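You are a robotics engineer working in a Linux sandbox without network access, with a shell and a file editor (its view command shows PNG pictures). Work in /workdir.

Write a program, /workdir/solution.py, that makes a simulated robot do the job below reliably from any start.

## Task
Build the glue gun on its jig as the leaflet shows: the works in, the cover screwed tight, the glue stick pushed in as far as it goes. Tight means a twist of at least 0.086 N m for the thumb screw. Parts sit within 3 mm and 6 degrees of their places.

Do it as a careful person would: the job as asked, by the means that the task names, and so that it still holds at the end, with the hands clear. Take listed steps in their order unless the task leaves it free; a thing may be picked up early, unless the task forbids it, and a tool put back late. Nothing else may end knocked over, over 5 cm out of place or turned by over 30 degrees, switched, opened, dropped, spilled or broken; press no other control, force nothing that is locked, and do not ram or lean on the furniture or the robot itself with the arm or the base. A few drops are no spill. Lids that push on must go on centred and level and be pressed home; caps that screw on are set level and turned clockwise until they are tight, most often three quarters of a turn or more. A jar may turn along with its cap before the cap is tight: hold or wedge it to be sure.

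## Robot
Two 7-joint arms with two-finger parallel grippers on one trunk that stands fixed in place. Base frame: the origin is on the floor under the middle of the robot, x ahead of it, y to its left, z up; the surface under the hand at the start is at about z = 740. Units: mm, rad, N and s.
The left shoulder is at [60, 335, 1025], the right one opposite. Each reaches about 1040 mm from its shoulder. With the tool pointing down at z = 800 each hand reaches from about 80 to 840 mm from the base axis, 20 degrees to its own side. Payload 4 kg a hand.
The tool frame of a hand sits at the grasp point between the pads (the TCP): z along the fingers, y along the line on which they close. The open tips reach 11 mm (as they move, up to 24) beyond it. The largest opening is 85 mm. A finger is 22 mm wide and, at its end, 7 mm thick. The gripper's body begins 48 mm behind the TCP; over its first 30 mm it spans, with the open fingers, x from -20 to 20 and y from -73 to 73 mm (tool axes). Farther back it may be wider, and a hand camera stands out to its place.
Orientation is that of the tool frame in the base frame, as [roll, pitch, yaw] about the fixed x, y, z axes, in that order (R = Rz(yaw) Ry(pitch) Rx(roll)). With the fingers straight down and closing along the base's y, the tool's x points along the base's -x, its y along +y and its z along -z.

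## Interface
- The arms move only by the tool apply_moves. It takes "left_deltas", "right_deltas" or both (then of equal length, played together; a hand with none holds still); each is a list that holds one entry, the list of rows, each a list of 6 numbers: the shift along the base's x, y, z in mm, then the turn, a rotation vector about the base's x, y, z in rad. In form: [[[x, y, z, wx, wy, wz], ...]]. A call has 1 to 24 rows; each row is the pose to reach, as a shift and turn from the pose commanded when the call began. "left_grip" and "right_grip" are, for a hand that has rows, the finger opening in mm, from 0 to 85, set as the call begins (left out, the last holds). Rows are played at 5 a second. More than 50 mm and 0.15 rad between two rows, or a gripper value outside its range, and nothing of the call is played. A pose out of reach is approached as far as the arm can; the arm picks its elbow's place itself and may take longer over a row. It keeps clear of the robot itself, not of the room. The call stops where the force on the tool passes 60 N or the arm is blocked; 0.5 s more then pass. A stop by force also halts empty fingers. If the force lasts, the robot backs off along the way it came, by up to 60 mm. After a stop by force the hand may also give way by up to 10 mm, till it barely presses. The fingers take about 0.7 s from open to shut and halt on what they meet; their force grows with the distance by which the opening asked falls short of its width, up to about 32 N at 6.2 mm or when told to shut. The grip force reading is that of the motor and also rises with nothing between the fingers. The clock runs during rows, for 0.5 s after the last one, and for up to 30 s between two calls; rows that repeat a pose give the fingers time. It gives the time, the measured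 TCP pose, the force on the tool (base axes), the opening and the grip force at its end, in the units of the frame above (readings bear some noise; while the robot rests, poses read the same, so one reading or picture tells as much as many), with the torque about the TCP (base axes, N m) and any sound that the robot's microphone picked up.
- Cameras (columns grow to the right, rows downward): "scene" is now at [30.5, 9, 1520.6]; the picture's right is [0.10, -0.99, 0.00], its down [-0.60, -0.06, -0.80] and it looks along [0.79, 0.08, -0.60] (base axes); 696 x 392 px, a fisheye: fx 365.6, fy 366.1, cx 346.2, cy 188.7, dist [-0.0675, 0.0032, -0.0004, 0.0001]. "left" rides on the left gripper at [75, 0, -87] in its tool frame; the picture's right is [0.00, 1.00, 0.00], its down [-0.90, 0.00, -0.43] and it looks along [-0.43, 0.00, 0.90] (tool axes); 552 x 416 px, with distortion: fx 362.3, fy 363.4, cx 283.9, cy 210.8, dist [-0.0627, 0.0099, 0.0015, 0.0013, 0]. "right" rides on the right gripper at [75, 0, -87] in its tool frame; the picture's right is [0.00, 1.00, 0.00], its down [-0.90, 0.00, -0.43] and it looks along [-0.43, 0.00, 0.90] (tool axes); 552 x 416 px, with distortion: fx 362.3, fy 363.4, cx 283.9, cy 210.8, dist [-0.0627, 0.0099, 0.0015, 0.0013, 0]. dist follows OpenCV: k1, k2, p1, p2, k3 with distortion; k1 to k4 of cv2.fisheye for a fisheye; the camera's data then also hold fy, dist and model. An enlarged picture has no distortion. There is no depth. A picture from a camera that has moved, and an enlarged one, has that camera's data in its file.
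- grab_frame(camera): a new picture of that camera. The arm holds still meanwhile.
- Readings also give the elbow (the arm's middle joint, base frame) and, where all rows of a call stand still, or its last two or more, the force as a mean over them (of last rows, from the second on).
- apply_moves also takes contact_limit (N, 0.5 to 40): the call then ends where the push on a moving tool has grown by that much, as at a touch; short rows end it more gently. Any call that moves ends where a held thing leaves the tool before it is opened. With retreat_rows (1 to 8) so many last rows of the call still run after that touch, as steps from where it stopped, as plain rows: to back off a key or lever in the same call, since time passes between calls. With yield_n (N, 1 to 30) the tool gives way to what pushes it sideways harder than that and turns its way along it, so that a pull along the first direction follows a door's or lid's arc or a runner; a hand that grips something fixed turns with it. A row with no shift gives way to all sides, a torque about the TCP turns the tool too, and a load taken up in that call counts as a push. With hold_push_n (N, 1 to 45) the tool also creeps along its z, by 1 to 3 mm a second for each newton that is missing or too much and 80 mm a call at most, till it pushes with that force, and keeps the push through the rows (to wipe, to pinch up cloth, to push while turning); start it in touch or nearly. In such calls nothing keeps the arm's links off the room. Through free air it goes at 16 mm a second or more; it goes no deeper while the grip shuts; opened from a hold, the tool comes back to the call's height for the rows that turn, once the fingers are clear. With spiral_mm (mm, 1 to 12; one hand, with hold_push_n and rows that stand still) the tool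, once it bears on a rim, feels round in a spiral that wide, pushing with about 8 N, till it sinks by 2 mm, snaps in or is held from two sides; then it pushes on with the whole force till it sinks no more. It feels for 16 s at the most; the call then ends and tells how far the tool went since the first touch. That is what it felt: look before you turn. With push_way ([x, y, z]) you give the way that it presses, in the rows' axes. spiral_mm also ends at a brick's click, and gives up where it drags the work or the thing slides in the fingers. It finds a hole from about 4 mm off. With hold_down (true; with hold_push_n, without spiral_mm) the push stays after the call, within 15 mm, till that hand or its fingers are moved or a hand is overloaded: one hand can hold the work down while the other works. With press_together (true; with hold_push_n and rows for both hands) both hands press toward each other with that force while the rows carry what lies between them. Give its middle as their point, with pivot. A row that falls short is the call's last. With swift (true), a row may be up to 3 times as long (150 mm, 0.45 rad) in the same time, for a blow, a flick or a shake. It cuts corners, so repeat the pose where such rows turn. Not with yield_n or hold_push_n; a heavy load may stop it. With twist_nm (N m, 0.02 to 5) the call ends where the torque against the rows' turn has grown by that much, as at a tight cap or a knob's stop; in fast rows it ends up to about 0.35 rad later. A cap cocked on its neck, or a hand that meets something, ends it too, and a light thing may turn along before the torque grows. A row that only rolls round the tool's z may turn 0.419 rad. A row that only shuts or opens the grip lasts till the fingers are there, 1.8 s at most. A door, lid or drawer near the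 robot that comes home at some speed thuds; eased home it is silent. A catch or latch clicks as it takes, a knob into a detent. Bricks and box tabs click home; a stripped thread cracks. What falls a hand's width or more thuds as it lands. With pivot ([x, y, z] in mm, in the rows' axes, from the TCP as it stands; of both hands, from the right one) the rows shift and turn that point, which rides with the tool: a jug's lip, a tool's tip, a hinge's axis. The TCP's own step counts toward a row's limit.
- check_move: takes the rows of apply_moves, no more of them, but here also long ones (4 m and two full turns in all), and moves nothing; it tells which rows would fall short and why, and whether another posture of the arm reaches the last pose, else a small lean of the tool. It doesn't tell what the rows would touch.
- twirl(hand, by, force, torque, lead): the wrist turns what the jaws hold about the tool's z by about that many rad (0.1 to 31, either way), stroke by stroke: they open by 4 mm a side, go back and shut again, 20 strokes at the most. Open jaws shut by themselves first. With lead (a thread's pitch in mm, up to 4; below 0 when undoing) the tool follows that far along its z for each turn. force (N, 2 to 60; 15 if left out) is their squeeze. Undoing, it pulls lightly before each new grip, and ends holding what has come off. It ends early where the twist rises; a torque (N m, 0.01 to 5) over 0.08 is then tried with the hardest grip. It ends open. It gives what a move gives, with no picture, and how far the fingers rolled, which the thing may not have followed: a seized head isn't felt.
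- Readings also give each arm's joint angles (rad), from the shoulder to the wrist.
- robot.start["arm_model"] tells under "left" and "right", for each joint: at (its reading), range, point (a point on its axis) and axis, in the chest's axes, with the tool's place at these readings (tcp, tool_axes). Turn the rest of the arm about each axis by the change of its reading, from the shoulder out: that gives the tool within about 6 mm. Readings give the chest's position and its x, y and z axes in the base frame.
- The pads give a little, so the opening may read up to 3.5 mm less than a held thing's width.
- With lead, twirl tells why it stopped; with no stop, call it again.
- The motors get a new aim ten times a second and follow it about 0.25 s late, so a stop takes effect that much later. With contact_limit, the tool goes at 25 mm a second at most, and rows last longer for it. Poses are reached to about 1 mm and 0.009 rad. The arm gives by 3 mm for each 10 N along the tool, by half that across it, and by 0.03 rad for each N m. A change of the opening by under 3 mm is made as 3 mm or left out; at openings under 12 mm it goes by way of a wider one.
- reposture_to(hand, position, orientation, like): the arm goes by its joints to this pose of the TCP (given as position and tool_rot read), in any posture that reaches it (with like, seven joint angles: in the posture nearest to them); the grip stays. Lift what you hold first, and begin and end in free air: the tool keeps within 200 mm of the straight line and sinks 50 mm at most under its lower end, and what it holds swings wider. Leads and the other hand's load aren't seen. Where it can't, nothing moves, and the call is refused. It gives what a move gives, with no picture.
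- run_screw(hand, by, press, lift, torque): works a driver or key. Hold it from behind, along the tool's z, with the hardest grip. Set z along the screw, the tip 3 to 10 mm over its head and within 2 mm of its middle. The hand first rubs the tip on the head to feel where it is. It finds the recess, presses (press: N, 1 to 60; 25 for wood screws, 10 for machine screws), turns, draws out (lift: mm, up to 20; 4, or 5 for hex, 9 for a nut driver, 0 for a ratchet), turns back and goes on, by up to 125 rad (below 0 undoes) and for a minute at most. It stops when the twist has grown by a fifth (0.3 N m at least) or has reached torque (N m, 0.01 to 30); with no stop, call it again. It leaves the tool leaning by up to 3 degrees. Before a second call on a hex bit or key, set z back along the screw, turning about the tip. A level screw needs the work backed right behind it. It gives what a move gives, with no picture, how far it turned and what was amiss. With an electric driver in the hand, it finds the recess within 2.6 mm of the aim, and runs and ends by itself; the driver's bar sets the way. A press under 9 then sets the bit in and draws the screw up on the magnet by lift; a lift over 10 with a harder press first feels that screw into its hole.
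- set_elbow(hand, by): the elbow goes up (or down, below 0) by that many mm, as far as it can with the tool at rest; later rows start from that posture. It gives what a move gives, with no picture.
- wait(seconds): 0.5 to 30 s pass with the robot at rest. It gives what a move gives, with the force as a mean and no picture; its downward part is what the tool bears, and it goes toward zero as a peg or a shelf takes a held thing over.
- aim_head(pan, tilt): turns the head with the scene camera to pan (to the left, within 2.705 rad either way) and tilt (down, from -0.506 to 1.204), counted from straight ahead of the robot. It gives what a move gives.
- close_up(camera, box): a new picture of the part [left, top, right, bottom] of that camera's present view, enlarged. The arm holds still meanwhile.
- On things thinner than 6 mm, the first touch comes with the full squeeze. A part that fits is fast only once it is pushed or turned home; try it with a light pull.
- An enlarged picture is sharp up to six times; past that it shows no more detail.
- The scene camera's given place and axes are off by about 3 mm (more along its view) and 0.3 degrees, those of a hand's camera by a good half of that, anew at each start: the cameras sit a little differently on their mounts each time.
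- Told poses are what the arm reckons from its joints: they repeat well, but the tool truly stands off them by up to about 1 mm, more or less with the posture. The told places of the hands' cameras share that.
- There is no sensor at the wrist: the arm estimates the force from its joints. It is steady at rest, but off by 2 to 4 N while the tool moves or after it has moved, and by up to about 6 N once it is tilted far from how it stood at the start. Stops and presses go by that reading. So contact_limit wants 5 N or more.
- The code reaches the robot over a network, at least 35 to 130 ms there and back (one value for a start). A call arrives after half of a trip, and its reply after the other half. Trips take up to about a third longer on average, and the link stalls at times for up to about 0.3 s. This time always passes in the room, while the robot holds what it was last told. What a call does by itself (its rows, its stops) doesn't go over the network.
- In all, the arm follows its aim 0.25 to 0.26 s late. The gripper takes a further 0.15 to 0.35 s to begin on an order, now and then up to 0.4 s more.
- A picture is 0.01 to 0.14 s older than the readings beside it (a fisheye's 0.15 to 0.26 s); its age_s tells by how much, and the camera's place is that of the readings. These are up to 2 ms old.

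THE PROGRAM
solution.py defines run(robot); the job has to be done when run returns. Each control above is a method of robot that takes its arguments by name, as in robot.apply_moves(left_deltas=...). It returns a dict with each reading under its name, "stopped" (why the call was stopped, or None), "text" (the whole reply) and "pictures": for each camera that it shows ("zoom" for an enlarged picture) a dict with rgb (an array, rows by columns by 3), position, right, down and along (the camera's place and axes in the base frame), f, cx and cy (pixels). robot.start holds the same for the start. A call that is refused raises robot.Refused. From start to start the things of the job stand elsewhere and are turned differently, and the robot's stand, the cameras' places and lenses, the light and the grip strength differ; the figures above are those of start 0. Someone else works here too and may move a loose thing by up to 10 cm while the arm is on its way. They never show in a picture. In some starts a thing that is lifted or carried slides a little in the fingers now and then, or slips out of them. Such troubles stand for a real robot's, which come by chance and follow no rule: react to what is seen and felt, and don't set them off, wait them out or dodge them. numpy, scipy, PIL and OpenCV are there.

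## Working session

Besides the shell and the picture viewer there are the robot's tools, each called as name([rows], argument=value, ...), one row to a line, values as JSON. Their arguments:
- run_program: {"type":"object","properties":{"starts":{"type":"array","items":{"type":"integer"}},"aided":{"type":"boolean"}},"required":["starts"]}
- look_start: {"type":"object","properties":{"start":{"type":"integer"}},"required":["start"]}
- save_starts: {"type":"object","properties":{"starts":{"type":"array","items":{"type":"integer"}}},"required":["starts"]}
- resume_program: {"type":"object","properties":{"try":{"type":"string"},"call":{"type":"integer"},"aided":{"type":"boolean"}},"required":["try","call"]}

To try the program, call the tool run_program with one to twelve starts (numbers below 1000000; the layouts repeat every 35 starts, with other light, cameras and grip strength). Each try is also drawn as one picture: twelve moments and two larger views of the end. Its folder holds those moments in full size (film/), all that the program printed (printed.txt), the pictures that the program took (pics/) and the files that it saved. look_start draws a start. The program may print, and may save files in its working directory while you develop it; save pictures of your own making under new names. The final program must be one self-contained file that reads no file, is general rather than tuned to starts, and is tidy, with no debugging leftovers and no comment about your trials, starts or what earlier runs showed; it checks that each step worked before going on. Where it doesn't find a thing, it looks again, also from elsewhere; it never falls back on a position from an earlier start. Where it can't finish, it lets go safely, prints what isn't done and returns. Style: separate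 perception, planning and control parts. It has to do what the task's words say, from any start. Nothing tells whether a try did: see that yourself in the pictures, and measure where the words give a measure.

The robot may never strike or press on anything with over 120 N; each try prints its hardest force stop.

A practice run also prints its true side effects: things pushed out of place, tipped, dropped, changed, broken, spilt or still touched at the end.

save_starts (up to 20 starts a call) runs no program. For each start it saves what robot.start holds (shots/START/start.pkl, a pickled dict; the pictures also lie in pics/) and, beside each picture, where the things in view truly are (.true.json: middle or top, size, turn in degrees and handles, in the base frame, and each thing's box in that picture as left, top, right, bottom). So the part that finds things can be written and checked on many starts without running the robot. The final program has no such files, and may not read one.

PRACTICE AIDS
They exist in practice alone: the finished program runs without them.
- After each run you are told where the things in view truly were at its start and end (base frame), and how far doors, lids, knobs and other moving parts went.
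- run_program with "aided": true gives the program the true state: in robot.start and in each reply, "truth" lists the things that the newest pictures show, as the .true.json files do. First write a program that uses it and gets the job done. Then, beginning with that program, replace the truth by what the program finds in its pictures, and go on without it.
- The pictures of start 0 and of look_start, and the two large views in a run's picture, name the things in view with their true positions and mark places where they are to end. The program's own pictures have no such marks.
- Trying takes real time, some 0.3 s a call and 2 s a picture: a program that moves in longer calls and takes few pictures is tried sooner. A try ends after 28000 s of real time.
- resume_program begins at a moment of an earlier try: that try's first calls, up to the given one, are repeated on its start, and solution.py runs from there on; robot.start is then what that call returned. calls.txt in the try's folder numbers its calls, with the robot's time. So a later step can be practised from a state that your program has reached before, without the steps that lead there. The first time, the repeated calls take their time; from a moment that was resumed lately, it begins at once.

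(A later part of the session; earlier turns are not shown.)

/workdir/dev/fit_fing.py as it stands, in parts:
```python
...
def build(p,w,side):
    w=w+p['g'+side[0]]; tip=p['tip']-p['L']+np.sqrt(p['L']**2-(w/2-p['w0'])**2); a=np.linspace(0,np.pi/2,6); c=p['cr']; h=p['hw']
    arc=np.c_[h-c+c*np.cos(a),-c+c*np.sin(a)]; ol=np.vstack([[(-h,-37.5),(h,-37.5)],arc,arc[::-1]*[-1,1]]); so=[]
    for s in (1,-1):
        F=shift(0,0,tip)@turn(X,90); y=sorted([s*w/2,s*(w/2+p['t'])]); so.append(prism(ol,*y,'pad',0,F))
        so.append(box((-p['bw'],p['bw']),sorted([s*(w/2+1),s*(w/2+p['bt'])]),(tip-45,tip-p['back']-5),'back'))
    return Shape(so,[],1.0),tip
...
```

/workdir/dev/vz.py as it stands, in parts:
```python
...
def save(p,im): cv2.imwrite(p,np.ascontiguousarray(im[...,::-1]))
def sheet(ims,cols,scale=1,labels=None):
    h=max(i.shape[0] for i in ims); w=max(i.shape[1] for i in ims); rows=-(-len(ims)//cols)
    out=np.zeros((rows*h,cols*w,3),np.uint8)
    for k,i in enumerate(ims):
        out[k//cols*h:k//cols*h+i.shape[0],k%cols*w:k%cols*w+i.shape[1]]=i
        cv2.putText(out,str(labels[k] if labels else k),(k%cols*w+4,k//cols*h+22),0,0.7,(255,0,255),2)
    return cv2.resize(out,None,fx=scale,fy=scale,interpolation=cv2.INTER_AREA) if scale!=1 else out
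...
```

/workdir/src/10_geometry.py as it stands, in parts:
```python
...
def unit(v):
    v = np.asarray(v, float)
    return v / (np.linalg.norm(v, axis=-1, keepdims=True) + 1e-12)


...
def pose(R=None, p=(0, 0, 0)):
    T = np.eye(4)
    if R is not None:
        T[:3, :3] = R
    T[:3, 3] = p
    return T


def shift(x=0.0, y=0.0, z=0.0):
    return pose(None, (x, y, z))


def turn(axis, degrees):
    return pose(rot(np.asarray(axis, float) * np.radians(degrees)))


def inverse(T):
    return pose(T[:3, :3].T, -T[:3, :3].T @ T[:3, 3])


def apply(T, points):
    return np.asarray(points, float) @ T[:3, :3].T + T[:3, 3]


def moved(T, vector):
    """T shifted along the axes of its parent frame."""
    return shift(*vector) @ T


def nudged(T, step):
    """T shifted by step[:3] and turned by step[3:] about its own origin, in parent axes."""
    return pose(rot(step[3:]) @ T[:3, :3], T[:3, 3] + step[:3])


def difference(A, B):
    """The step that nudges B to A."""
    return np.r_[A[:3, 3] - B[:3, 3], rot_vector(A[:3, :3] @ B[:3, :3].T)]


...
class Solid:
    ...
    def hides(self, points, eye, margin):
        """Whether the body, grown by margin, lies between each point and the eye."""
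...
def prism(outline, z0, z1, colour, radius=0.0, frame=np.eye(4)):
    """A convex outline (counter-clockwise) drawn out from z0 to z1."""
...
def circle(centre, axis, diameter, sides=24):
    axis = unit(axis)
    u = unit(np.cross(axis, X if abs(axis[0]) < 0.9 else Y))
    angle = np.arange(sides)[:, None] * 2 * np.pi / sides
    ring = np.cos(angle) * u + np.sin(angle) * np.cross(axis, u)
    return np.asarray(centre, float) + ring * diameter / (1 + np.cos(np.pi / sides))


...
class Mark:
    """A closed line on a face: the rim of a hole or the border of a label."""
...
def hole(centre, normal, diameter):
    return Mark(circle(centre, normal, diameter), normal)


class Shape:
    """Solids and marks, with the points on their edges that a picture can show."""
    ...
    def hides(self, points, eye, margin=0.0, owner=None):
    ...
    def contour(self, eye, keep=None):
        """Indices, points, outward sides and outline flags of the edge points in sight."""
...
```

View /tmp/a.png

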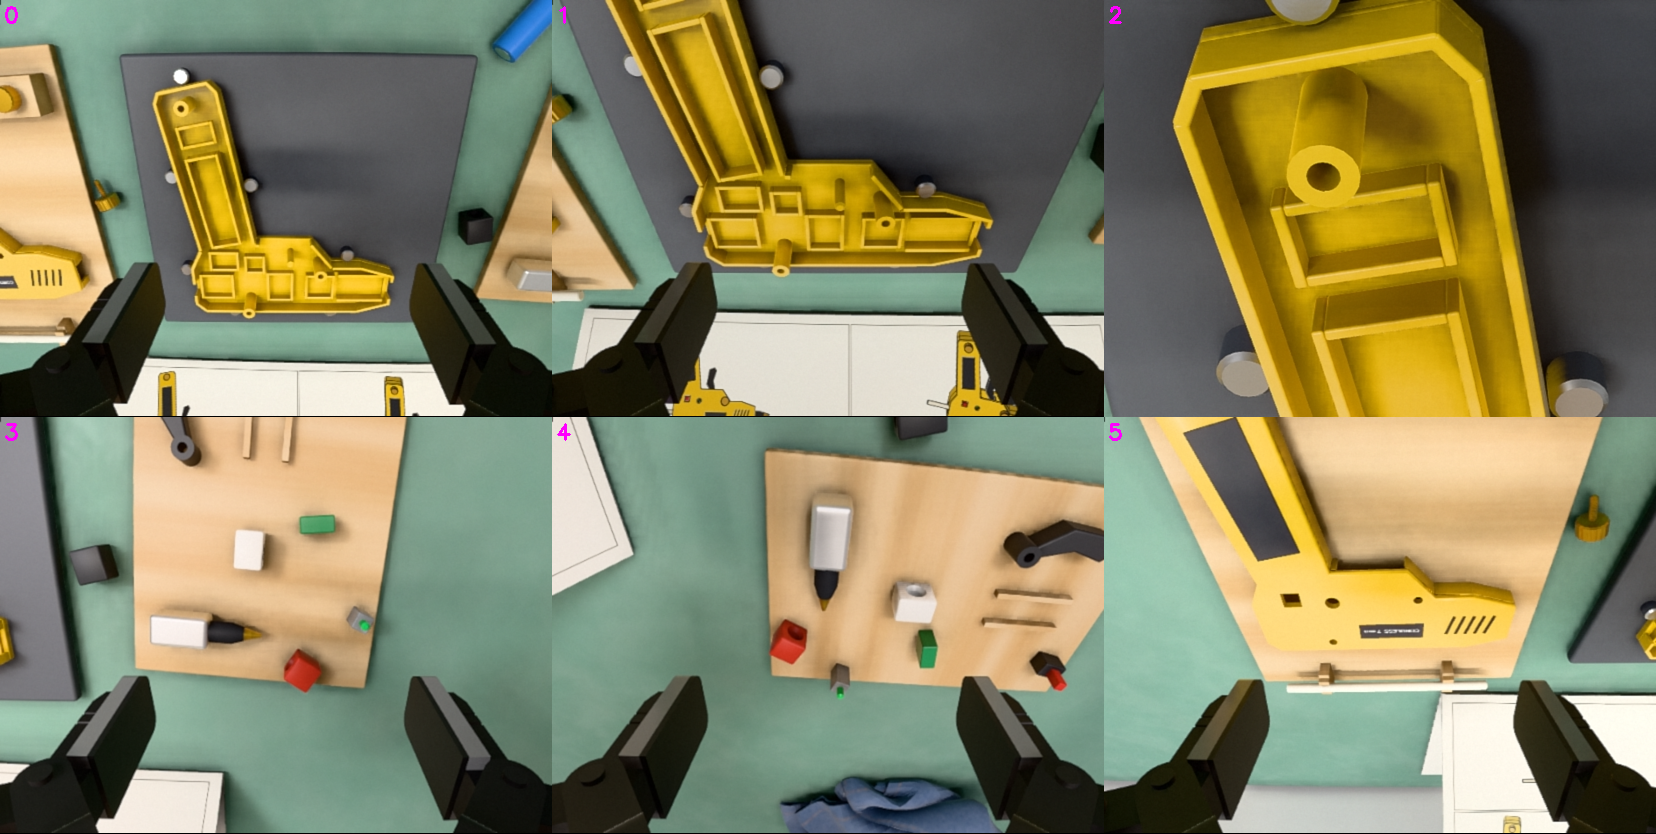

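View /tmp/b.png

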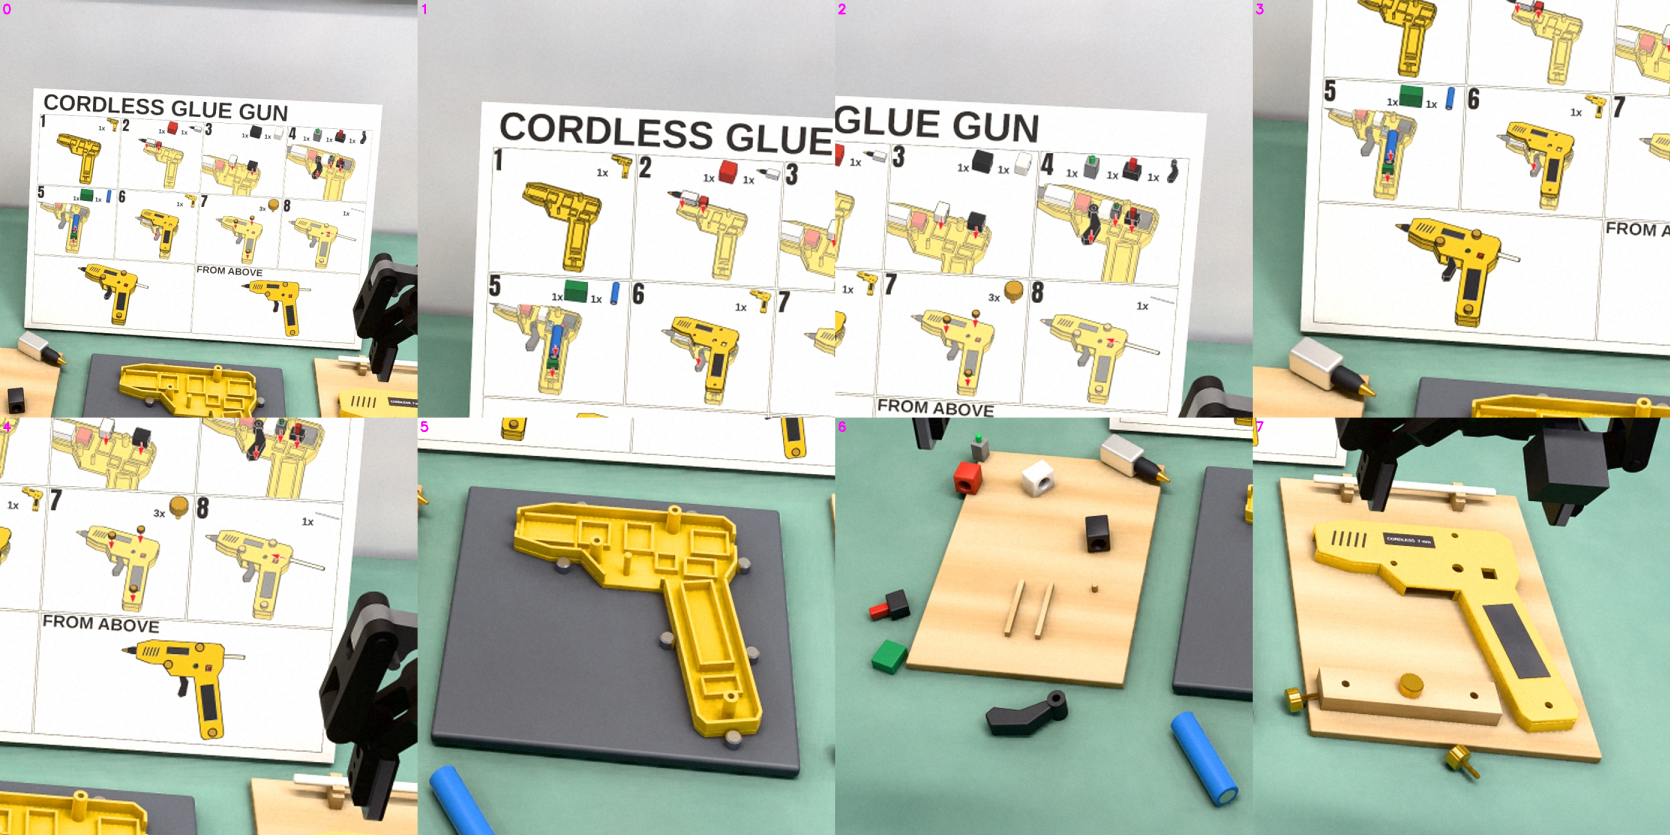

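```bash
cd /workdir && python - <<'E'
import json,glob,collections,pickle
s=pickle.load(open('shots/0/start.pkl','rb'))
print({k:v for k,v in s.items() if k not in('pictures','text','truth')})
t=json.load(open('shots/0/pics/000_scene.true.json'))
for x in (t if isinstance(t,list) else t['things']): 
    if x['name'] in ('glue gun leaflet','glue gun trigger','thumb screw','denim shorts','glue gun jig','heater','power switch','glue gun cover'): print(x)
E
```

```text
{'stopped': None, 'time': 0.0, 'left_position': [482.9, 249.6, 1075.4], 'left_tool_rot': [-3.14, 0.001, -3.141], 'left_wrist_force': [0.0, 0.0, 0.0], 'left_ft_torque': [0.0, 0.0, 0.0], 'left_width': 85.2, 'left_grasp_force': 0.0, 'left_joint angles': [-0.086, 0.312, -0.38, 1.414, 0.115, 1.435, 2.847], 'left_elbow': [186.0, 347.0, 1426.0], 'right_position': [505.8, -199.0, 1050.5], 'right_tool_rot': [-3.141, 0.0, -3.141], 'right_wrist_force': [0.0, 0.0, 0.0], 'right_ft_torque': [0.0, 0.0, 0.0], 'right_width': 85.2, 'right_grasp_force': 0.0, 'right_joint angles': [-0.274, 0.539, -0.958, 1.349, 0.436, 1.471, 2.485], 'right_elbow': [261.1, -395.2, 1389.0], 'chest position': [0.1, 0.0, 1024.7], 'chest axes': [[1.0, 0.0, 0.0], [0.0, 1.0, 0.0], [0.0, 0.0, 1.0]], 'head pan, tilt': [0.103, 0.646], 'arm_model': {'left': {'at': [-0.08517, 0.31206, -0.38013, 1.41424, 0.11449, 1.43518, 2.84716], 'range': [[-3.05433, 3.05433], [-2.19911, 2.19911], [-3.05433, 3.05433], [0.03491, 2.53073], [-3.05433, 3.05433], [-2.04204, 2.04204], [-3.05433, 3.05433]], 'point': [[60.0, 330.0, -128.4], [59.5, 335.4, 0.0], [123.4, 347.2, 200.2], [186.0, 346.6, 401.2], [382.0, 280.7, 374.1], [482.4, 250.2, 360.0], [482.7, 249.8, 192.5]], 'axis': [[0.0, 0.0, -1.0], [-0.085, 0.9964, 0.0], [0.3059, 0.0261, 0.9517], [0.2729, 0.9553, -0.1139], [0.9487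, -0.2868, -0.1332], [0.2893, 0.9572, -0.0007], [0.0017, -0.0013, -1.0]], 'slides': [False, False, False, False, False, False, False], 'tcp': [482.9, 249.6, 50.5], 'tool_axes': [[-1.0, -0.0009, -0.0017], [-0.0009, 1.0, -0.0013], [0.0017, -0.0013, -1.0]]}, 'right': {'at': [-0.27471, 0.53896, -0.95888, 1.34931, 0.43598, 1.47114, 2.48465], 'range': [[-3.05433, 3.05433], [-2.19911, 2.19911], [-3.05433, 3.05433], [0.03491, 2.53073], [-3.05433, 3.05433], [-2.04204, 2.04204], [-3.05433, 3.05433]], 'point': [[60.0, -330.0, -128.4], [58.5, -335.2, 0.0], [160.8, -370.6, 180.5], [261.4, -395.2, 363.8], [422.3, -263.8, 345.8], [505.7, -199.3, 335.3], [505.6, -199.1, 167.8]], 'axis': [[0.0, 0.0, 1.0], [0.2712, 0.9625, 0.0], [-0.4941, 0.1392, -0.8582], [-0.5204, 0.7434, 0.4202], [-0.788, -0.6077, 0.0991], [-0.6107, 0.7919, 0.0001], [-0.0003, -0.0003, 1.0]], 'slides': [False, False, False, False, False, False, False], 'tcp': [505.7, -199.0, 25.8], 'tool_axes': [[-1.0, 0.0001, -0.0003], [0.0001, 1.0, 0.0003], [0.0003, 0.0003, -1.0]]}}}
{'name': 'heater', 'centre': [777.0, 152.0, 758.0], 'size': [69.0, 20.0, 20.0], 'yaw': 60.0, 'tilt': 0, 'foot_top_z': [748.0, 768.0], 'box': [312, 232, 332, 247]}
{'name': 'glue gun trigger', 'centre': [534.0, 192.0, 748.0], 'size': [24.0, 56.0, 18.0], 'yaw': -168.0, 'tilt': 3, 'foot_top_z': [738.0, 759.0], 'box': [283, 302, 304, 314]}
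{'name': 'power switch', 'centre': [616.0, 318.0, 746.0], 'size': [18.0, 12.0, 28.0], 'yaw': -149.0, 'tilt': 90, 'foot_top_z': [740.0, 752.0]}
{'name': 'glue gun cover', 'centre': [666.0, -279.0, 755.0], 'size': [167.0, 178.0, 15.0], 'yaw': -90.0, 'tilt': 0, 'foot_top_z': [748.0, 763.0], 'box': [437, 251, 508, 310]}
{'name': 'thumb screw', 'centre': [588.0, -172.0, 749.0], 'size': [16.0, 16.0, 23.0], 'yaw': 166.0, 'tilt': 98, 'foot_top_z': [738.0, 761.0]}
{'name': 'thumb screw', 'centre': [593.0, -245.0, 761.0], 'size': [16.0, 16.0, 23.0], 'yaw': -90.0, 'tilt': 0, 'foot_top_z': [750.0, 773.0]}
{'name': 'thumb screw', 'centre': [547.0, -279.0, 748.0], 'size': [16.0, 16.0, 23.0], 'yaw': -144.0, 'tilt': 90, 'foot_top_z': [740.0, 756.0]}
```

```bash
cd /workdir && cat > dev/truths.py <<'E'
import json,glob,collections,numpy as np
def things(s):
    out=[]
    for cam in('scene','left','right'):
        t=json.load(open(f'/workdir/shots/{s}/pics/000_{cam}.true.json')); t=t if isinstance(t,list) else t['things']
        for x in t:
            if not any(y['name']==x['name'] and y.get('centre')==x.get('centre') for y in out): out.append(x)
    return out
if __name__=='__main__':
    D=collections.defaultdict(list)
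    small='heater,red stick sleeve,white feed carriage,black stick guide,glue gun trigger,power switch,pilot light module,battery cell,charging module,thumb screw'.split(',')
    for s in range(23):
        T=things(s)
        for x in T:
            if x['name'] in small or x['name'] in('glue gun cover','long glue stick'): D[x['name']].append(f"{s}:{x.get('tilt')}" if x.get('tilt') else '.')
        P=[x for x in T if x['name'] in small]; d=sorted((round(np.linalg.norm(np.subtract(a['centre'],b['centre'])[:2])),a['name'][:9],b['name'][:9]) for i,a in enumerate(P) for b in P[:i])
        print(s,len(P),d[:2],[(x['name'][:5],x['centre'][:2],x['yaw']) for x in T if 'board' in x['name'] or 'jig' in x['name']])
    for k,v in D.items(): print(k,' '.join(v))
    print([x for x in things(0) if x['name'] in('glue gun leaflet','denim shorts','yellow backdrop cloth','glue gun jig')])
E
python dev/truths.py
```

```text
0 12 [(35, 'pilot lig', 'red stick'), (45, 'charging ', 'power swi')] [('right', [688.0, -275.0], -90.0)]
1 12 [(29, 'charging ', 'power swi'), (46, 'power swi', 'red stick')] [('right', [638.0, -325.0], -90.0)]
2 12 [(46, 'charging ', 'pilot lig'), (59, 'charging ', 'white fee')] [('left ', [612.0, 219.0], -85.0), ('right', [638.0, -275.0], -90.0)]
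3 12 [(39, 'charging ', 'red stick'), (45, 'thumb scr', 'thumb scr')] [('left ', [628.0, 160.0], -90.0), ('glue ', [628.0, -70.0], -90.0)]
4 12 [(40, 'thumb scr', 'thumb scr'), (51, 'white fee', 'heater')] [('left ', [628.0, 210.0], -90.0), ('right', [644.0, -279.0], -87.0)]
5 12 [(49, 'power swi', 'heater'), (62, 'charging ', 'red stick')] [('left ', [628.0, 210.0], -90.0), ('right', [638.0, -275.0], -90.0)]
6 12 [(31, 'charging ', 'red stick'), (32, 'pilot lig', 'power swi')] [('right', [688.0, -175.0], -90.0), ('left ', [678.0, 310.0], -90.0)]
7 12 [(39, 'pilot lig', 'red stick'), (48, 'black sti', 'heater')] [('left ', [629.0, 205.0], -90.0)]
8 12 [(59, 'black sti', 'white fee'), (59, 'white fee', 'heater')] [('right', [665.0, -230.0], -102.0), ('left ', [678.0, 260.0], -90.0)]
9 9 [(63, 'white fee', 'heater'), (78, 'battery c', 'glue gun ')] [('right', [638.0, -325.0], -90.0), ('glue ', [628.0, -70.0], -90.0)]
10 12 [(48, 'charging ', 'battery c'), (52, 'glue gun ', 'black sti')] [('right', [688.0, -225.0], -90.0)]
11 12 [(48, 'charging ', 'pilot lig'), (50, 'charging ', 'battery c')] [('right', [633.0, -224.0], -87.0)]
12 12 [(55, 'charging ', 'red stick'), (62, 'black sti', 'white fee')] [('right', [698.0, -228.0], -91.0)]
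13 12 [(42, 'charging ', 'white fee'), (50, 'pilot lig', 'red stick')] [('left ', [611.0, 228.0], -95.0)]
14 12 [(38, 'pilot lig', 'red stick'), (48, 'black sti', 'white fee')] [('left ', [678.0, 260.0], -90.0), ('right', [688.0, -225.0], -90.0)]
15 12 [(53, 'pilot lig', 'power swi'), (55, 'pilot lig', 'red stick')] [('left ', [628.0, 160.0], -90.0), ('right', [638.0, -325.0], -90.0)]
16 12 [(29, 'pilot lig', 'power swi'), (41, 'black sti', 'heater')] [('left ', [678.0, 160.0], -90.0), ('glue ', [678.0, -70.0], -90.0)]
17 12 [(43, 'thumb scr', 'thumb scr'), (60, 'black sti', 'white fee')] [('right', [638.0, -275.0], -90.0)]
18 12 [(55, 'white fee', 'red stick'), (59, 'black sti', 'heater')] [('left ', [630.0, 205.0], -86.0), ('glue ', [628.0, -20.0], -90.0)]
19 12 [(43, 'pilot lig', 'white fee'), (45, 'thumb scr', 'thumb scr')] [('left ', [678.0, 110.0], -90.0)]
20 12 [(37, 'thumb scr', 'thumb scr'), (45, 'thumb scr', 'thumb scr')] [('right', [619.0, -272.0], -90.0)]
21 12 [(33, 'black sti', 'heater'), (48, 'black sti', 'white fee')] [('right', [688.0, -225.0], -90.0), ('left ', [678.0, 260.0], -90.0)]
22 12 [(40, 'battery c', 'power swi'), (45, 'thumb scr', 'thumb scr')] [('left ', [678.0, 210.0], -90.0), ('right', [690.0, -282.0], -88.0)]
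heater . . . . . . . . . . . . . . . . . . . . . . .
red stick sleeve . . . . 4:90 5:90 . . 8:90 10:90 . . . . . 16:90 17:90 . 19:90 . 21:90 .
white feed carriage . . . . . . . . . . . . . . . 15:90 . . . . . . .
black stick guide . 1:90 . . . 5:90 . . 8:90 . . . 12:90 13:90 . . . . . 19:90 . . 22:90
glue gun trigger 0:3 1:3 2:3 3:3 4:3 5:3 6:3 7:3 8:18 9:5 10:4 11:3 12:8 13:3 14:3 15:18 16:6 17:3 18:3 19:90 20:5 21:5 22:3
power switch 0:90 . . 3:90 . 5:90 . . . . 11:90 12:90 . . . . 17:90 18:90 . . 21:90 22:90
pilot light module . . . . . . . 7:90 . . 11:90 12:90 . . . . 17:90 . . . . .
battery cell . 1:45 2:9 . 4:14 5:171 6:7 . . . 10:7 11:7 . 13:84 . . . 17:8 . 19:140 20:7 21:179 22:9
charging module 0:90 . . . 4:90 . . 7:90 . 9:90 . . 12:90 . . 15:90 . . . 19:38 20:90 . 22:90
glue gun cover . . . . . . . . . . . . . . . . . . . . . . .
long glue stick 0:8 1:8 2:8 3:8 4:8 5:8 6:8 7:8 8:8 9:8 10:8 11:8 12:8 13:8 14:8 15:8 16:8 17:8 18:8 19:8 20:8 21:8 22:8
thumb screw 0:98 . 0:90 1:90 . 1:90 . 2:99 2:180 . . 3:90 . 4:90 4:90 5:90 . 5:90 6:90 . 6:90 . 7:90 7:90 8:90 8:90 8:90 9:90 9:90 9:90 10:90 . 10:90 . 11:90 . 12:90 12:90 12:90 . 13:90 13:90 . 14:101 14:90 15:180 15:180 15:90 16:90 . . . 17:90 17:90 . 18:90 18:90 . . 19:90 . . 20:101 21:90 . 21:90 . . 22:90
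[]
```

```bash
cd /workdir && cat > src/00_head.py <<'E'
"""Builds the cordless glue gun on its jig, step by step as the leaflet shows.

The file has five parts: geometry, the models of the parts, perception, planning and control.
Parts are found and measured by fitting the edges of their models to enlarged pictures.
"""

import itertools

import cv2
import numpy as np
from numpy.lib.stride_tricks import sliding_window_view
from scipy.ndimage import gaussian_filter1d
from scipy.spatial.transform import Rotation

E
cat > src/20_models.py <<'E'
# ======================================================================================
# Models. The gun's frame: x to the rear, y away from the handle, z up from the jig
# ======================================================================================

TABLE = 740.0
FLOOR, WALL_TOP, BOSS_TOP, COVER_TOP, BORE = 4.3, 14.8, 25.5, 29.6, 14.3
OUTLINE = np.array([(-84, -14), (-58, -22), (-36, -22), (-20, -42), (22, -42), (42, -150),
                    (48, -156), (80, -150), (83, -143), (64, -36), (72, -20), (72, 14), (64, 22),
                    (-58, 22), (-84, 14)], float)
PIECES = ([0, 1, 2, 13, 14], [13, 2, 9, 10, 11, 12], [2, 3, 4, 9], [4, 5, 6, 7, 8, 9])
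BOSSES = ((-26, -21.5), (28, 13.5), (62.4, -141.6))
PIN = (-4, -31)
PEGS = ((-48.5, -27), (77, -13), (24, -85), (79, -91), (64.5, -158), (-47, 27), (41, 27))
RACK_HOLES = ((-75, -95), (-30, -95), (15, -95))
RACK_TOP = 16.0
# x, y, turn, length, width, height of the side ribs, height of the end ribs
POCKETS = {"heater": (-60, 0, 0, 37, 21.2, 11.3, 7.1),
           "sleeve": (-27.5, 0, 0, 19, 19, 10.3, 10.3),
           "carriage": (4, 0, 0, 17, 23, 10.3, 10.3),
           "guide": (54, 0, 0, 23, 19, 10.3, 10.3),
           "pilot light": (23.5, -21, 0, 12, 12, 10.3, 10.3),
           "switch": (47, -24, 0, 19, 13, 10.3, 10.3),
           "cell": (50, -74, 10.5, 19, 66, 13.9, 13.9),
           "charging module": (58.8, -121.6, 10.5, 21, 11, 10.3, 10.3)}


def block(length, width, height, colour, radius):
    return box((-length / 2, length / 2), (-width / 2, width / 2), (-height / 2, height / 2),
               colour, radius)


def label(x, y, length, width, degrees=0.0):
    corners = np.array([(-1, -1, 0), (1, -1, 0), (1, 1, 0), (-1, 1, 0)]) * (length, width, 0) / 2
    return Mark(apply(shift(x, y) @ turn(Z, degrees), corners), Z)


def housing_shape():
    solids = [prism(OUTLINE[piece], 0, FLOOR, "yellow", 0.45) for piece in PIECES]
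    walls = [(OUTLINE[i], OUTLINE[(i + 1) % 15]) for i in range(15) if i not in (3, 10, 14)]
    walls += [(OUTLINE[10], (72, -5)), ((72, 5), OUTLINE[11]),
              (OUTLINE[14], (-84, 8)), ((-84, -8), OUTLINE[0])]
    for start, end in walls:
        dx, dy = np.subtract(end, start)
        frame = shift(*start) @ turn(Z, np.degrees(np.arctan2(dy, dx)))
        solids.append(box((0, np.hypot(dx, dy)), (0, 2.3), (3, WALL_TOP), "yellow", 0.45, frame))
    for x, y, degrees, length, width, sides, ends in POCKETS.values():
        frame, a, b = shift(x, y) @ turn(Z, degrees), length / 2, width / 2
        for xs, ys, top in (((-a, a), (b, b + 2), sides), ((-a, a), (-b - 2, -b), sides),
                            ((a, a + 2), (-b - 2, b + 2), ends),
                            ((-a - 2, -a), (-b - 2, b + 2), ends)):
            solids.append(box(xs, ys, (3, top), "yellow", 0.45, frame))
    solids += [rod((x, y, 1), (x, y, BOSS_TOP), 9.2, "yellow") for x, y in BOSSES]
    solids += [rod((*PIN, 1), (*PIN, 23.9), 5.1, "yellow"),
               rod((*PIN, 23.9), (*PIN, 24.7), 5.1, "yellow", end_diameter=3.6)]
    return Shape(solids, [hole((x, y, BOSS_TOP), Z, 4.2) for x, y in BOSSES], 2.0)


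def jig_shape():
    return Shape([box((-123, 107), (-172, 48), (-12, 0), "slate")]
                 + [rod((x, y, 0), (x, y, 8), 10, "steel", sides=12) for x, y in PEGS], (), 6.0)


def cover_shape():
    marks = [hole((x, y, 0), Z, 5.3) for x, y in BOSSES]
    marks += [hole((23.5, -21, 0), Z, 8.7), label(47, -24, 10.8, 10.8), label(-10, 4, 40, 13),
              label(52.5, -87.1, 24, 66, 10.5)]
    marks += [label(-70 + 6 * i, 0, 2, 16, -15) for i in range(5)]
    return Shape([prism(OUTLINE[piece], WALL_TOP - COVER_TOP, 0, "yellow") for piece in PIECES],
                 marks, 2.0)


def left_board_shape():
    return Shape([box((-80, 80), (-110, 110), (-8, 0), "wood", 0.5)], (), 3.0)


def right_board_shape():
    solids = [box((-100, 100), (-125, 125), (-8, 0), "wood", 0.5),
              box((-92, 32), (-108, -82), (-1, RACK_TOP), "wood", 0.3)]
    for x in (-45, 45):
        solids.append(box((x - 5, x + 5), (100, 122), (-1, 12), "wood", 0.3))
        solids += [box((x - 5, x + 5), (y - 2.2, y + 2.2), (0, 16), "wood", 0.3)
                   for y in (105.2, 116.8)]
    return Shape(solids, [hole((x, y, RACK_TOP), Z, 5.5) for x, y in RACK_HOLES], 2.0)


def bored_block_shape(length, width, colour):
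    return Shape([block(length, width, 20, colour, 1.5)],
                 [hole(X * s * length / 2, X * s, 12) for s in (1, -1)], 1.0)


def heater_shape():
    return Shape([block(36, 20, 20, "steel", 3), rod(-17 * X, -32 * X, 14, "black"),
                  rod(-32 * X, -40 * X, 14, "black", end_diameter=8.8),
                  rod(-40 * X, -51 * X, 8.4, "brass", end_diameter=2.4)], (), 1.2)


def pilot_shape():
    return Shape([block(11, 11, 19, "grey", 1), rod(8 * Z, 16 * Z, 5, "lime", sides=16),
                  rod(16 * Z, 17 * Z, 5, "lime", end_diameter=3, sides=16)], (), 1.0)


def switch_shape():
    return Shape([block(18, 12, 14, "black", 1), box((-3.5, 3.5), (-3.5, 3.5), (5, 21), "red", 0.7)],
                 (), 1.0)


def trigger_shape():
    lever = ([(-3, 0), (4, -26.5), (17, -20), (4, -2)],
             [(4, -26.5), (-1.5, -44), (4, -50), (13.5, -46), (17, -20)])
    return Shape([rod(-9 * Z, 9 * Z, 13, "black")] + [prism(o, -7, 7, "black", 0.8) for o in lever],
                 [hole(9 * s * Z, s * Z, 5.8) for s in (1, -1)], 1.2)


def cell_shape():
    return Shape([rod(-32.5 * Y, 32.5 * Y, 18, "blue", 0.6)],
                 [hole(32.5 * s * Y, s * Y, 12) for s in (1, -1)], 1.5)


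def screw_shape():
    return Shape([rod(-4.5 * Z, 4.5 * Z, 16, "brass", 1.2),
                  rod(-18.5 * Z, -4 * Z, 3.8, "brass", 0.8, sides=16)], (), 1.0)


def stick_shape():
    return Shape([rod(-75 * X, 75 * X, 7, "white", 0.7)], (), 1.5)


def tip_depth(width):
    """How far the finger tips reach beyond the TCP at an opening."""
    return np.sqrt(57.5 ** 2 - (width / 2 - 5.6) ** 2) - 32.55


def pad_shape(width):
    """The two finger pads in the tool's frame."""
    angle = np.linspace(0, np.pi / 2, 6)
    corner = np.c_[6 + 5 * np.cos(angle), 5 * np.sin(angle) - 5]
    outline = np.vstack([[(-11, -37.5), (11, -37.5)], corner, corner[::-1] * (-1, 1)])
    frame = shift(z=tip_depth(width)) @ turn(X, 90)
    return Shape([prism(outline, y, y + 6.58, "black", 0, frame)
                  for y in (width / 2, -width / 2 - 6.58)], (), 1.0)


def hand_boxes(width):
    """Boxes (x, y and z ranges) that hold the pads, the fingers and the rest of the hand."""
    tip, half = tip_depth(width), width / 2
    boxes = []
    for side, out, front, back in ((11, 6.6, 0, 37.5), (7.5, 12.5, 12, 40), (14, 22, 33, 62),
                                   (20, 32, 43, 75)):
        boxes += [((-side, side), sorted((s * half, s * (half + out))), (tip - back, tip - front))
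                  for s in (1, -1)]
    return boxes + [((-20, 20), (-73, 73), (-85, -48)), ((-45, 45), (-45, 45), (-150, -62)),
                    ((45, 105), (-22, 22), (-125, -72)), ((-55, 55), (-55, 55), (-360, -150))]


E
cat > src/30_vision.py <<'E'
# ======================================================================================
# Perception: pictures, and fitting models to them
# ======================================================================================

LINEAR = ((np.arange(256) / 255) ** 2.2).astype(np.float32)


class View:
    """An enlarged picture, the pose of its camera, and the things that stand in its way."""

    def __init__(self, picture, correction, slack):
        u, _, v = np.linalg.svd(np.array([picture[k] for k in ("right", "down", "along")]).T)
        self.pose = correction @ pose(u @ v, picture["position"])
        self.focal, self.middle = picture["f"], np.array([picture["cx"], picture["cy"]])
        self.rgb = np.ascontiguousarray(picture["rgb"], np.uint8)
        self.light = cv2.GaussianBlur(LINEAR[self.rgb], (0, 0), 0.6)
        self.size = np.array(self.rgb.shape[1::-1])
        self.slack = np.repeat([slack, slack / 300], 3)
        self.blockers = []

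    @property
    def eye(self):
        return self.pose[:3, 3]

    def project(self, points):
        local = (points - self.eye) @ self.pose[:3, :3]
        return self.middle + self.focal * local[..., :2] / np.maximum(local[..., 2:], 1.0)

    def pixel(self, point):
        """The size of a pixel at a point, in mm."""
        return np.linalg.norm(point - self.eye) / self.focal

    def frames(self, points):
        place = self.project(points)
        return ((place > 3) & (place < self.size - 4)).all(-1)

    def sees(self, points, others=()):
        seen = self.frames(points)
        for shape, T, margin in (*self.blockers, *others):
            back = inverse(T)
            seen[seen] = ~shape.hides(apply(back, points[seen]), apply(back, self.eye), margin)
        return seen

    def sample(self, image, points):
        place = self.project(points).astype(np.float32)
        return cv2.remap(image, place[..., 0], place[..., 1], cv2.INTER_LINEAR,
                         borderMode=cv2.BORDER_REPLICATE)


class Trace:
    """The edge points of a shape that a view shows."""

    def __init__(self, view, shape, T, others=()):
        index, points, side, outline = shape.contour(apply(inverse(T), view.eye),
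                                                     lambda p: view.frames(apply(T, p)))
        seen = view.sees(apply(T, points), others)
        edge = shape.edge[index[seen]]
        self.view, self.outline, self.owner = view, outline[seen], shape.owner[edge]
        self.points, self.side = apply(T, points[seen]), side[seen] @ T[:3, :3].T
        self.along = unit(shape.span[edge]) @ T[:3, :3].T
        self.pixel = view.pixel(self.points.mean(0) if len(edge) else T[:3, 3])

    def edges(self, reach):
        """Offset (mm, outward) and contrast of the likeliest edge within reach of each point."""
        reach = max(reach, 1.5 * self.pixel)
        step = max(self.pixel / 2, reach / 24)
        count = int(np.ceil(reach / step))
        offsets = step * np.arange(-count - 6, count + 7)
        line = self.points[:, None] + self.side[:, None] * offsets[:, None]
        profile = np.mean([self.view.sample(self.view.light, line + self.along[:, None] * 2 * k * step)
                           for k in range(-2, 3)], axis=0)
        slope = gaussian_filter1d(profile, 1.6, axis=1, order=1)
        level = gaussian_filter1d(profile, 4.0, axis=1) + 0.004
        sharp = np.linalg.norm(slope, axis=2)[:, 5:-5]
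        contrast = 230 * np.linalg.norm(slope * level ** -0.55, axis=2)[:, 6:-6]
        before, here, after = sharp[:, :-2], sharp[:, 1:-1], sharp[:, 2:]
        offsets = offsets[6:-6]
        merit = np.sqrt(contrast) * np.exp(-(offsets / reach) ** 2) * ((here > before) & (here >= after))
        best = np.arange(len(merit)), merit.argmax(1)
        bend = np.minimum(before - 2 * here + after, -1e-9)[best]
        offset = offsets[best[1]] + np.clip((before - after)[best] / bend, -1, 1) * step / 2
        return offset, np.where(merit[best] > 0, contrast[best], 0)


def fit(shapes, T, views, spread, reaches, others=()):
    """Refine the pose T, known to within spread, until the model's edges lie on the pictured ones.

    shapes is one shape, or one for each view. Each view may be off by its own slack.
    """
    shapes = shapes if isinstance(shapes, list) else [shapes] * len(views)
    prior, start = np.diag(1 / np.asarray(spread, float) ** 2), T
    own = [np.zeros(6) for _ in views]
    for reach in reaches:
        normal, pull, parts = prior.copy(), prior @ difference(start, T), []
        for shape, view, offset in zip(shapes, views, own):
            trace = Trace(view, shape, nudged(T, offset), others)
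            A, b = np.zeros((6, 6)), np.zeros(6)
            if len(trace.points) > 5:
                error, contrast = trace.edges(reach)
                noise = 0.05 + 0.3 * trace.pixel
                weight = np.minimum(contrast / 15, 1) / (1 + (error / max(reach / 3, noise)) ** 2)
                weight *= np.where(trace.outline, 1, 0.4) * np.where(trace.side[:, 2] < -0.2, 0.5, 1)
                J = np.c_[trace.side, np.cross(trace.points - T[:3, 3], trace.side)]
                weighted = J.T * weight / (8 * noise ** 2)
                H = weighted @ J
                loosen = np.linalg.inv(np.eye(6) + H * view.slack ** 2)
                A, b = loosen @ H, loosen @ (weighted @ error + H @ offset)
            normal, pull = normal + A, pull + b
            parts.append((A, b))
        step = np.linalg.solve(normal, pull)
        own = [view.slack ** 2 * (b - A @ step) for view, (A, b) in zip(views, parts)]
        T = nudged(T, step)
    return T, own


E
cat > dev/lib.py <<'E'
import glob,pickle,sys,time,os
for _f in sorted(glob.glob('/workdir/src/*.py')): exec(compile(open(_f).read(),_f,'exec'))
import vz
np.set_printoptions(precision=3,suppress=True,linewidth=160)
def toolpose(p): return pose(Rotation.from_euler('xyz',p['rpy']).as_matrix(),p['tcp'])
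def drawv(view,items,scale=1,others=()):
    im=cv2.resize(view.rgb,None,fx=scale,fy=scale,interpolation=cv2.INTER_CUBIC)
    for shape,T in items:
        t=Trace(view,shape,T,others)
        for u,o in zip((view.project(t.points)+.5)*scale-.5,t.outline): cv2.circle(im,(int(u[0]*16),int(u[1]*16)),12,(255,0,255) if o else (0,255,255),-1,cv2.LINE_AA,4)
    return im
def hand_shape(w): return Shape([box(*b,'black') for b in hand_boxes(w)[:8]],(),1000)
E
cat > dev/t.py <<'E'
from lib import *
S=pickle.load(open('../data/p13.pkl','rb'))
T0,_=pickle.load(open('../data/hcal.pkl','rb')); _,T1=pickle.load(open('../data/pfit.pkl','rb'))
for side in('left','right'):
    C=[p for p in S[:32] if p['tag']=='fz' and p['width']>5 and p['side']==side]
    print([p['width'] for p in C])
    for sel in ([0,1],[2],[3],[4],[5],[6],[2,5],list(range(7))):
        V=[View(C[i],inverse(toolpose(C[i])),0.01) for i in sel]; t=time.time()
        T,_=fit([pad_shape(C[i]['width']) for i in sel],np.eye(4),V,[3]*3+[.004]*3,[4,4,3,3,2,2,1.5,1,1,.5,.5,.3,.3])
        print(side,sel,difference(T,np.eye(4))*[1,1,1,1e3,1e3,1e3],round(time.time()-t,2))
    print((T0 if side=='right' else T1)[('m',side)])
vz.save('/tmp/a.png',vz.sheet([drawv(v,[(pad_shape(p['width']),T)]) for v,p in zip(V,C)][:6],3))
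E
cd dev && python t.py
```

```text
[85.1, 85.1, 60.4, 60.4, 40.3, 30.4, 20.5, 12.5]
left [0, 1] [  0.388   0.988   1.841  18.735  -2.19  -10.123] 0.09
left [2] [ 3.65  -0.685 -0.301 -1.085 -0.276 -0.203] 0.05
left [3] [ 3.606 -0.765 -0.226 -1.042  0.342 -0.267] 0.05
left [4] [ 3.695 -0.76  -0.379 -1.066 -0.446 -0.292] 0.09
left [5] [ 3.505 -0.749 -0.111 -1.325  0.57  -0.336] 0.09
left [6] [ 3.171 -0.753  0.474 -1.197  0.551 -0.487] 0.07
left [2, 5] [ 3.521 -0.752 -0.124 -1.537  0.396 -0.42 ] 0.15
left [0, 1, 2, 3, 4, 5, 6] [ 3.64  -0.75  -0.308 -1.332 -1.612 -0.58 ] 0.44
[ 1.158  3.322  1.726  0.001 -0.001 -0.002]
[85.1, 85.1, 60.1, 60.1, 39.9, 30.0, 20.1, 11.9]
right [0, 1] [-1.52   0.318 -0.517 -1.939  1.691  1.245] 0.09
right [2] [-1.444  0.328 -0.59  -1.151  0.672  1.211] 0.05
right [3] [-1.469  0.36  -0.636 -2.101  0.994  0.172] 0.05
right [4] [-1.029  0.311 -1.263 -1.771 -0.228  1.019] 0.09
right [5] [-1.109  0.336 -1.131 -1.931 -0.031  0.907] 0.09
right [6] [-1.272  0.344 -0.909 -1.946  0.44   0.881] 0.07
right [2, 5] [-1.254  0.364 -0.88  -1.834  0.832  0.411] 0.15
right [0, 1, 2, 3, 4, 5, 6] [-1.392  0.34  -0.716 -2.129  3.239  1.307] 0.46
[-0.582 -1.892 -0.265 -0.004 -0.001 -0.003]
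```

```bash
cd /workdir && cat > dev/build.sh <<'E'
#!/bin/bash
# usage: build.sh [extra files appended]
cd /workdir; cat src/*.py "$@" > solution.py; python -m py_compile solution.py && wc -l solution.py
E
chmod +x dev/build.sh
cat > src/50_planning.py <<'E'
# ======================================================================================
# Planning: hand poses, clearances, grasps and paths
# ======================================================================================

DOWN = np.diag([-1.0, 1.0, -1.0])
CAMERA = np.array([75.0, 0.0, -87.0])


def hand_pose(position, heading, lean=(0.0, 0.0)):
    """The fingers point down, turned by heading (degrees) and then leant by a rotation vector."""
    return pose(rot((*lean, 0)) @ rot(Z * np.radians(heading)) @ DOWN, position)


def attitude(T):
    """The heading and the lean of a hand pose."""
    axis = np.cross(-Z, T[:3, 2])
    lean = unit(axis) * np.arctan2(np.linalg.norm(axis), -T[2, 2])
    level = rot(-lean) @ T[:3, :3] @ DOWN
    return np.degrees(np.arctan2(level[1, 0], level[0, 0])), lean[:2]


def wrapped(degrees, middle=0.0):
    return middle + (degrees - middle + 180) % 360 - 180


E
cat > src/60_control.py <<'E'
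# ======================================================================================
# Control: the arms and their cameras
# ======================================================================================


class Arm:
    def __init__(self, robot, side):
        self.robot, self.side = robot, side
        self.sign = 1 if side == "left" else -1
        self.shoulder = np.array([60.0, 335.0 * self.sign, 1025.0])
        self.mount = np.eye(4)
        self.heading = 0.0
        self.read(robot.start)

    def read(self, reply):
        turned = Rotation.from_euler("xyz", reply[self.side + "_tool_rot"]).as_matrix()
        self.pose = pose(turned, reply[self.side + "_position"])
        self.width = reply[self.side + "_width"]
        self.force = np.array(reply[self.side + "_wrist_force"])
        self.heading = wrapped(attitude(self.pose)[0], self.heading)
        self.reply = reply
        return reply

    def bearing(self, T):
        x, y, _ = T[:3, 3] - 310 * T[:3, 2] - self.shoulder
        return np.degrees(np.arctan2(y, x))

    def unwound(self, T):
        return wrapped(attitude(T)[0], self.bearing(T) + 155 * self.sign)

    def line(self, goal, step=45.0):
        heading, lean = attitude(goal)
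        heading = wrapped(heading, self.heading)
        if abs(heading - self.heading) > 8:
            heading = self.unwound(goal)
        start = np.r_[self.pose[:3, 3], self.heading, attitude(self.pose)[1]]
        change = np.r_[goal[:3, 3], heading, lean] - start
        angle = np.hypot(np.radians(change[3]), 0) + np.linalg.norm(change[4:])
        count = int(np.ceil(max(np.linalg.norm(change[:3]) / step, angle / 0.135, 0.1)))
        states = [start + change * (i + 1) / count for i in range(count)]
        return [hand_pose(s[:3], s[3], s[4:]) for s in states]

    def follow(self, poses, grip=None, **options):
        for first in range(0, len(poses), 21):
            rows = [difference(T, self.pose).tolist() for T in poses[first:first + 21]]
            orders = {self.side + "_deltas": [rows], **options}
            if grip is not None:
                orders[self.side + "_grip"] = float(grip)
            if self.read(self.robot.apply_moves(**orders))["stopped"]:
                break
        return self.reply["stopped"]

    def move(self, goal, step=45.0, grip=None, **options):
        return self.follow(self.line(goal, step) + [goal], grip, **options)

    def jaws(self, width):
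        rows = [[0.0] * 6]
        self.read(self.robot.apply_moves(**{self.side + "_deltas": [rows],
                                            self.side + "_grip": float(width)}))

    def look(self, centre, radius):
        back = inverse(self.pose @ self.mount)
        local = (apply(back, centre) - CAMERA) @ np.array([[0, 1, 0], [-.9023, 0, -.4312], [-.4312, 0, .9023]]).T
        xy = local[:2] / local[2]
        r2 = xy @ xy
        u, v = np.array([283.9, 210.8]) + 362.8 * xy * (1 - 0.0627 * r2 + 0.0099 * r2 * r2)
        h = max(35, 362.8 * radius / local[2])
        box_ = [int(max(0, u - h * 1.32)), int(max(0, v - h)), int(min(551, u + h * 1.32)), int(min(415, v + h))]
        reply = self.robot.close_up(camera=self.side, box=box_)
        self.last_look = reply
        view = View(reply["pictures"]["zoom"], self.pose @ self.mount @ inverse(self.pose), 0.2)
        view.blockers = [(Shape([box(*b, "black") for b in hand_boxes(self.width)[:8]], (), 1000), self.pose, 1.0)]
        return view


E
cat > dev/x_common.py <<'E'
import pickle, time
np.set_printoptions(precision=2, suppress=True, linewidth=170)
SH = {}
def shp(n):
    if n not in SH:
        SH[n] = {"sleeve": lambda: bored_block_shape(18, 18, "red"), "carriage": lambda: bored_block_shape(16, 22, "white"), "guide": lambda: bored_block_shape(22, 18, "black"),
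                 "heater": heater_shape, "pilot light": pilot_shape, "switch": switch_shape, "trigger": trigger_shape, "cell": cell_shape, "screw": screw_shape, "stick": stick_shape,
                 "charging module": lambda: Shape([block(20, 10, 18, "green", 1)], (), 1.0), "housing": housing_shape, "cover": cover_shape}[n]()
    return SH[n]
TN = {"sleeve": "red stick sleeve", "carriage": "white feed carriage", "guide": "black stick guide", "heater": "heater", "pilot light": "pilot light module", "switch": "power switch",
      "trigger": "glue gun trigger", "cell": "battery cell", "screw": "thumb screw", "stick": "long glue stick", "charging module": "charging module", "housing": "glue gun housing", "cover": "glue gun cover"}
OFF = {"heater": (16.5, 0, 0), "trigger": (-5.3, 21.5, 0), "switch": (0, 0, -7), "pilot light": (0, 0, -3.75), "screw": (0, 0, 7), "housing": (.5, 67, -12.75), "cover": (.5, 67, 7.5)}
def seed(truth, n, pick=lambda L: L[0]):
    t = pick([x for x in truth if x["name"] == TN[n]])
    return shift(*t["centre"]) @ turn(Z, t["yaw"]) @ shift(*OFF.get(n, (0, 0, 0)))
PIC = []
def note(view, items, tag):
    im = view.rgb.copy()
    for shape, T in items:
        t = Trace(view, shape, T)
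        for u, o in zip(view.project(t.points), t.outline): cv2.circle(im, (int(u[0] * 16), int(u[1] * 16)), 12, (255, 0, 255) if o else (0, 255, 255), -1, cv2.LINE_AA, 4)
    cv2.putText(im, tag, (5, 20), 0, .7, (255, 0, 0), 2)
    cv2.imwrite("n%03d.jpg" % len(PIC), im[..., ::-1]); PIC.append(tag)
def d6(A, B): return difference(A, B) * [1, 1, 1, 57.3, 57.3, 57.3]
def calibrate(arm):
    V, W = [], []
    for w in (44, 22):
        arm.jaws(w); v = arm.look(apply(arm.pose, (0, 0, 12)), w / 2 + 8); v.pose = inverse(arm.pose) @ v.pose; v.blockers = []; v.slack = v.slack * .05; V.append(v); W.append(pad_shape(arm.width))
    T, _ = fit(W, np.eye(4), V, [3] * 3 + [.002] * 3, [4, 4, 3, 3, 2, 2, 1.5, 1, 1, .5, .5, .3, .3]); arm.mount = inverse(T)
    print("mount", arm.side, d6(T, np.eye(4))); note(V[0], [(W[0], T)], "cal"); arm.jaws(85)
def station(p, heading, height=150, ang=33, lat=0):
    T = hand_pose((0, 0, 0), heading); local = CAMERA + np.array([-np.tan(np.radians(ang)) * height, lat, height])
    return moved(T, p - apply(T, local))
def settle(arm, T, n=3):
    for i in range(n):
        e = d6(arm.pose, T)
        if np.linalg.norm(e[:3]) < .12 and np.linalg.norm(e[3:]) < .12: break
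        arm.move(T)
    return d6(arm.pose, T)
E
cat > dev/x1.py <<'E'
def run(robot):
    L, R = Arm(robot, "left"), Arm(robot, "right")
    calibrate(L)
    print(L.last_look.keys())
    T = hand_pose((480, 60, 800), 0); L.move(T, grip=0); print("first", d6(L.pose, T), L.force)
    for i in range(4): L.move(T); print("again", d6(L.pose, T), L.force)
    for d in ((.3, 0, 0), (0, .3, 0), (0, 0, .3), (-.15, -.15, 0), (1, 0, 0), (0, -1, 0), (0, 0, -10), (0, 0, 10)):
        T = moved(T, d); L.move(T); print("step", d, d6(L.pose, T), L.force)
    for a in (.3, -.3, 1):
        T = T @ turn(Z, a); L.move(T); print("turn", a, d6(L.pose, T), L.force)
    print("width", L.width, tip_depth(L.width))
    for step, lim in ((3, 6), (1, 6), (10, 6)):
        T = hand_pose((480, 60, 775), 0); L.move(T); print(settle(L, T)); t0 = L.reply["time"]
        s = L.move(moved(T, (0, 0, -16)), step=step, contact_limit=lim); print("touch", step, s, L.pose[:3, 3], L.force, L.reply["time"] - t0, L.pose[2, 3] - tip_depth(L.width)); 
        if step == 3: print(L.reply["text"])
        r = L.read(robot.wait(seconds=1)); print("wait", L.pose[:3, 3], L.force)
        U = moved(L.pose, (0, 0, 5)); L.move(U); print("up", d6(L.pose, U), L.force)
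    L.move(moved(L.pose, (0, 0, 40)))
    for w in (30, 26, 22, 18, 15, 12, 9, 6, 0, 10, 14, 17):
        t0 = L.reply["time"]; L.jaws(w); print("jaws", w, L.width, L.reply["left_grasp_force"], round(L.reply["time"] - t0, 2))
    r = robot.check_move(left_deltas=[[[100, 0, 0, 0, 0, 0], [600, 0, 0, 0, 0, 0], [0, 0, 0, 0, 0, -2.5], [0, 0, 0, 0, 0, 0]]]); print(r.keys(), r["text"])
    r = robot.check_move(left_deltas=[[[0, 0, 0, 0, 0, 2], [0, 0, 0, 0, 0, 4], [0, 0, 0, 0, 0, 5], [0, 0, 0, 0, 0, 6]]]); print(r["text"])
E
dev/build.sh dev/x_common.py dev/x1.py
```

```text
661 solution.py
```

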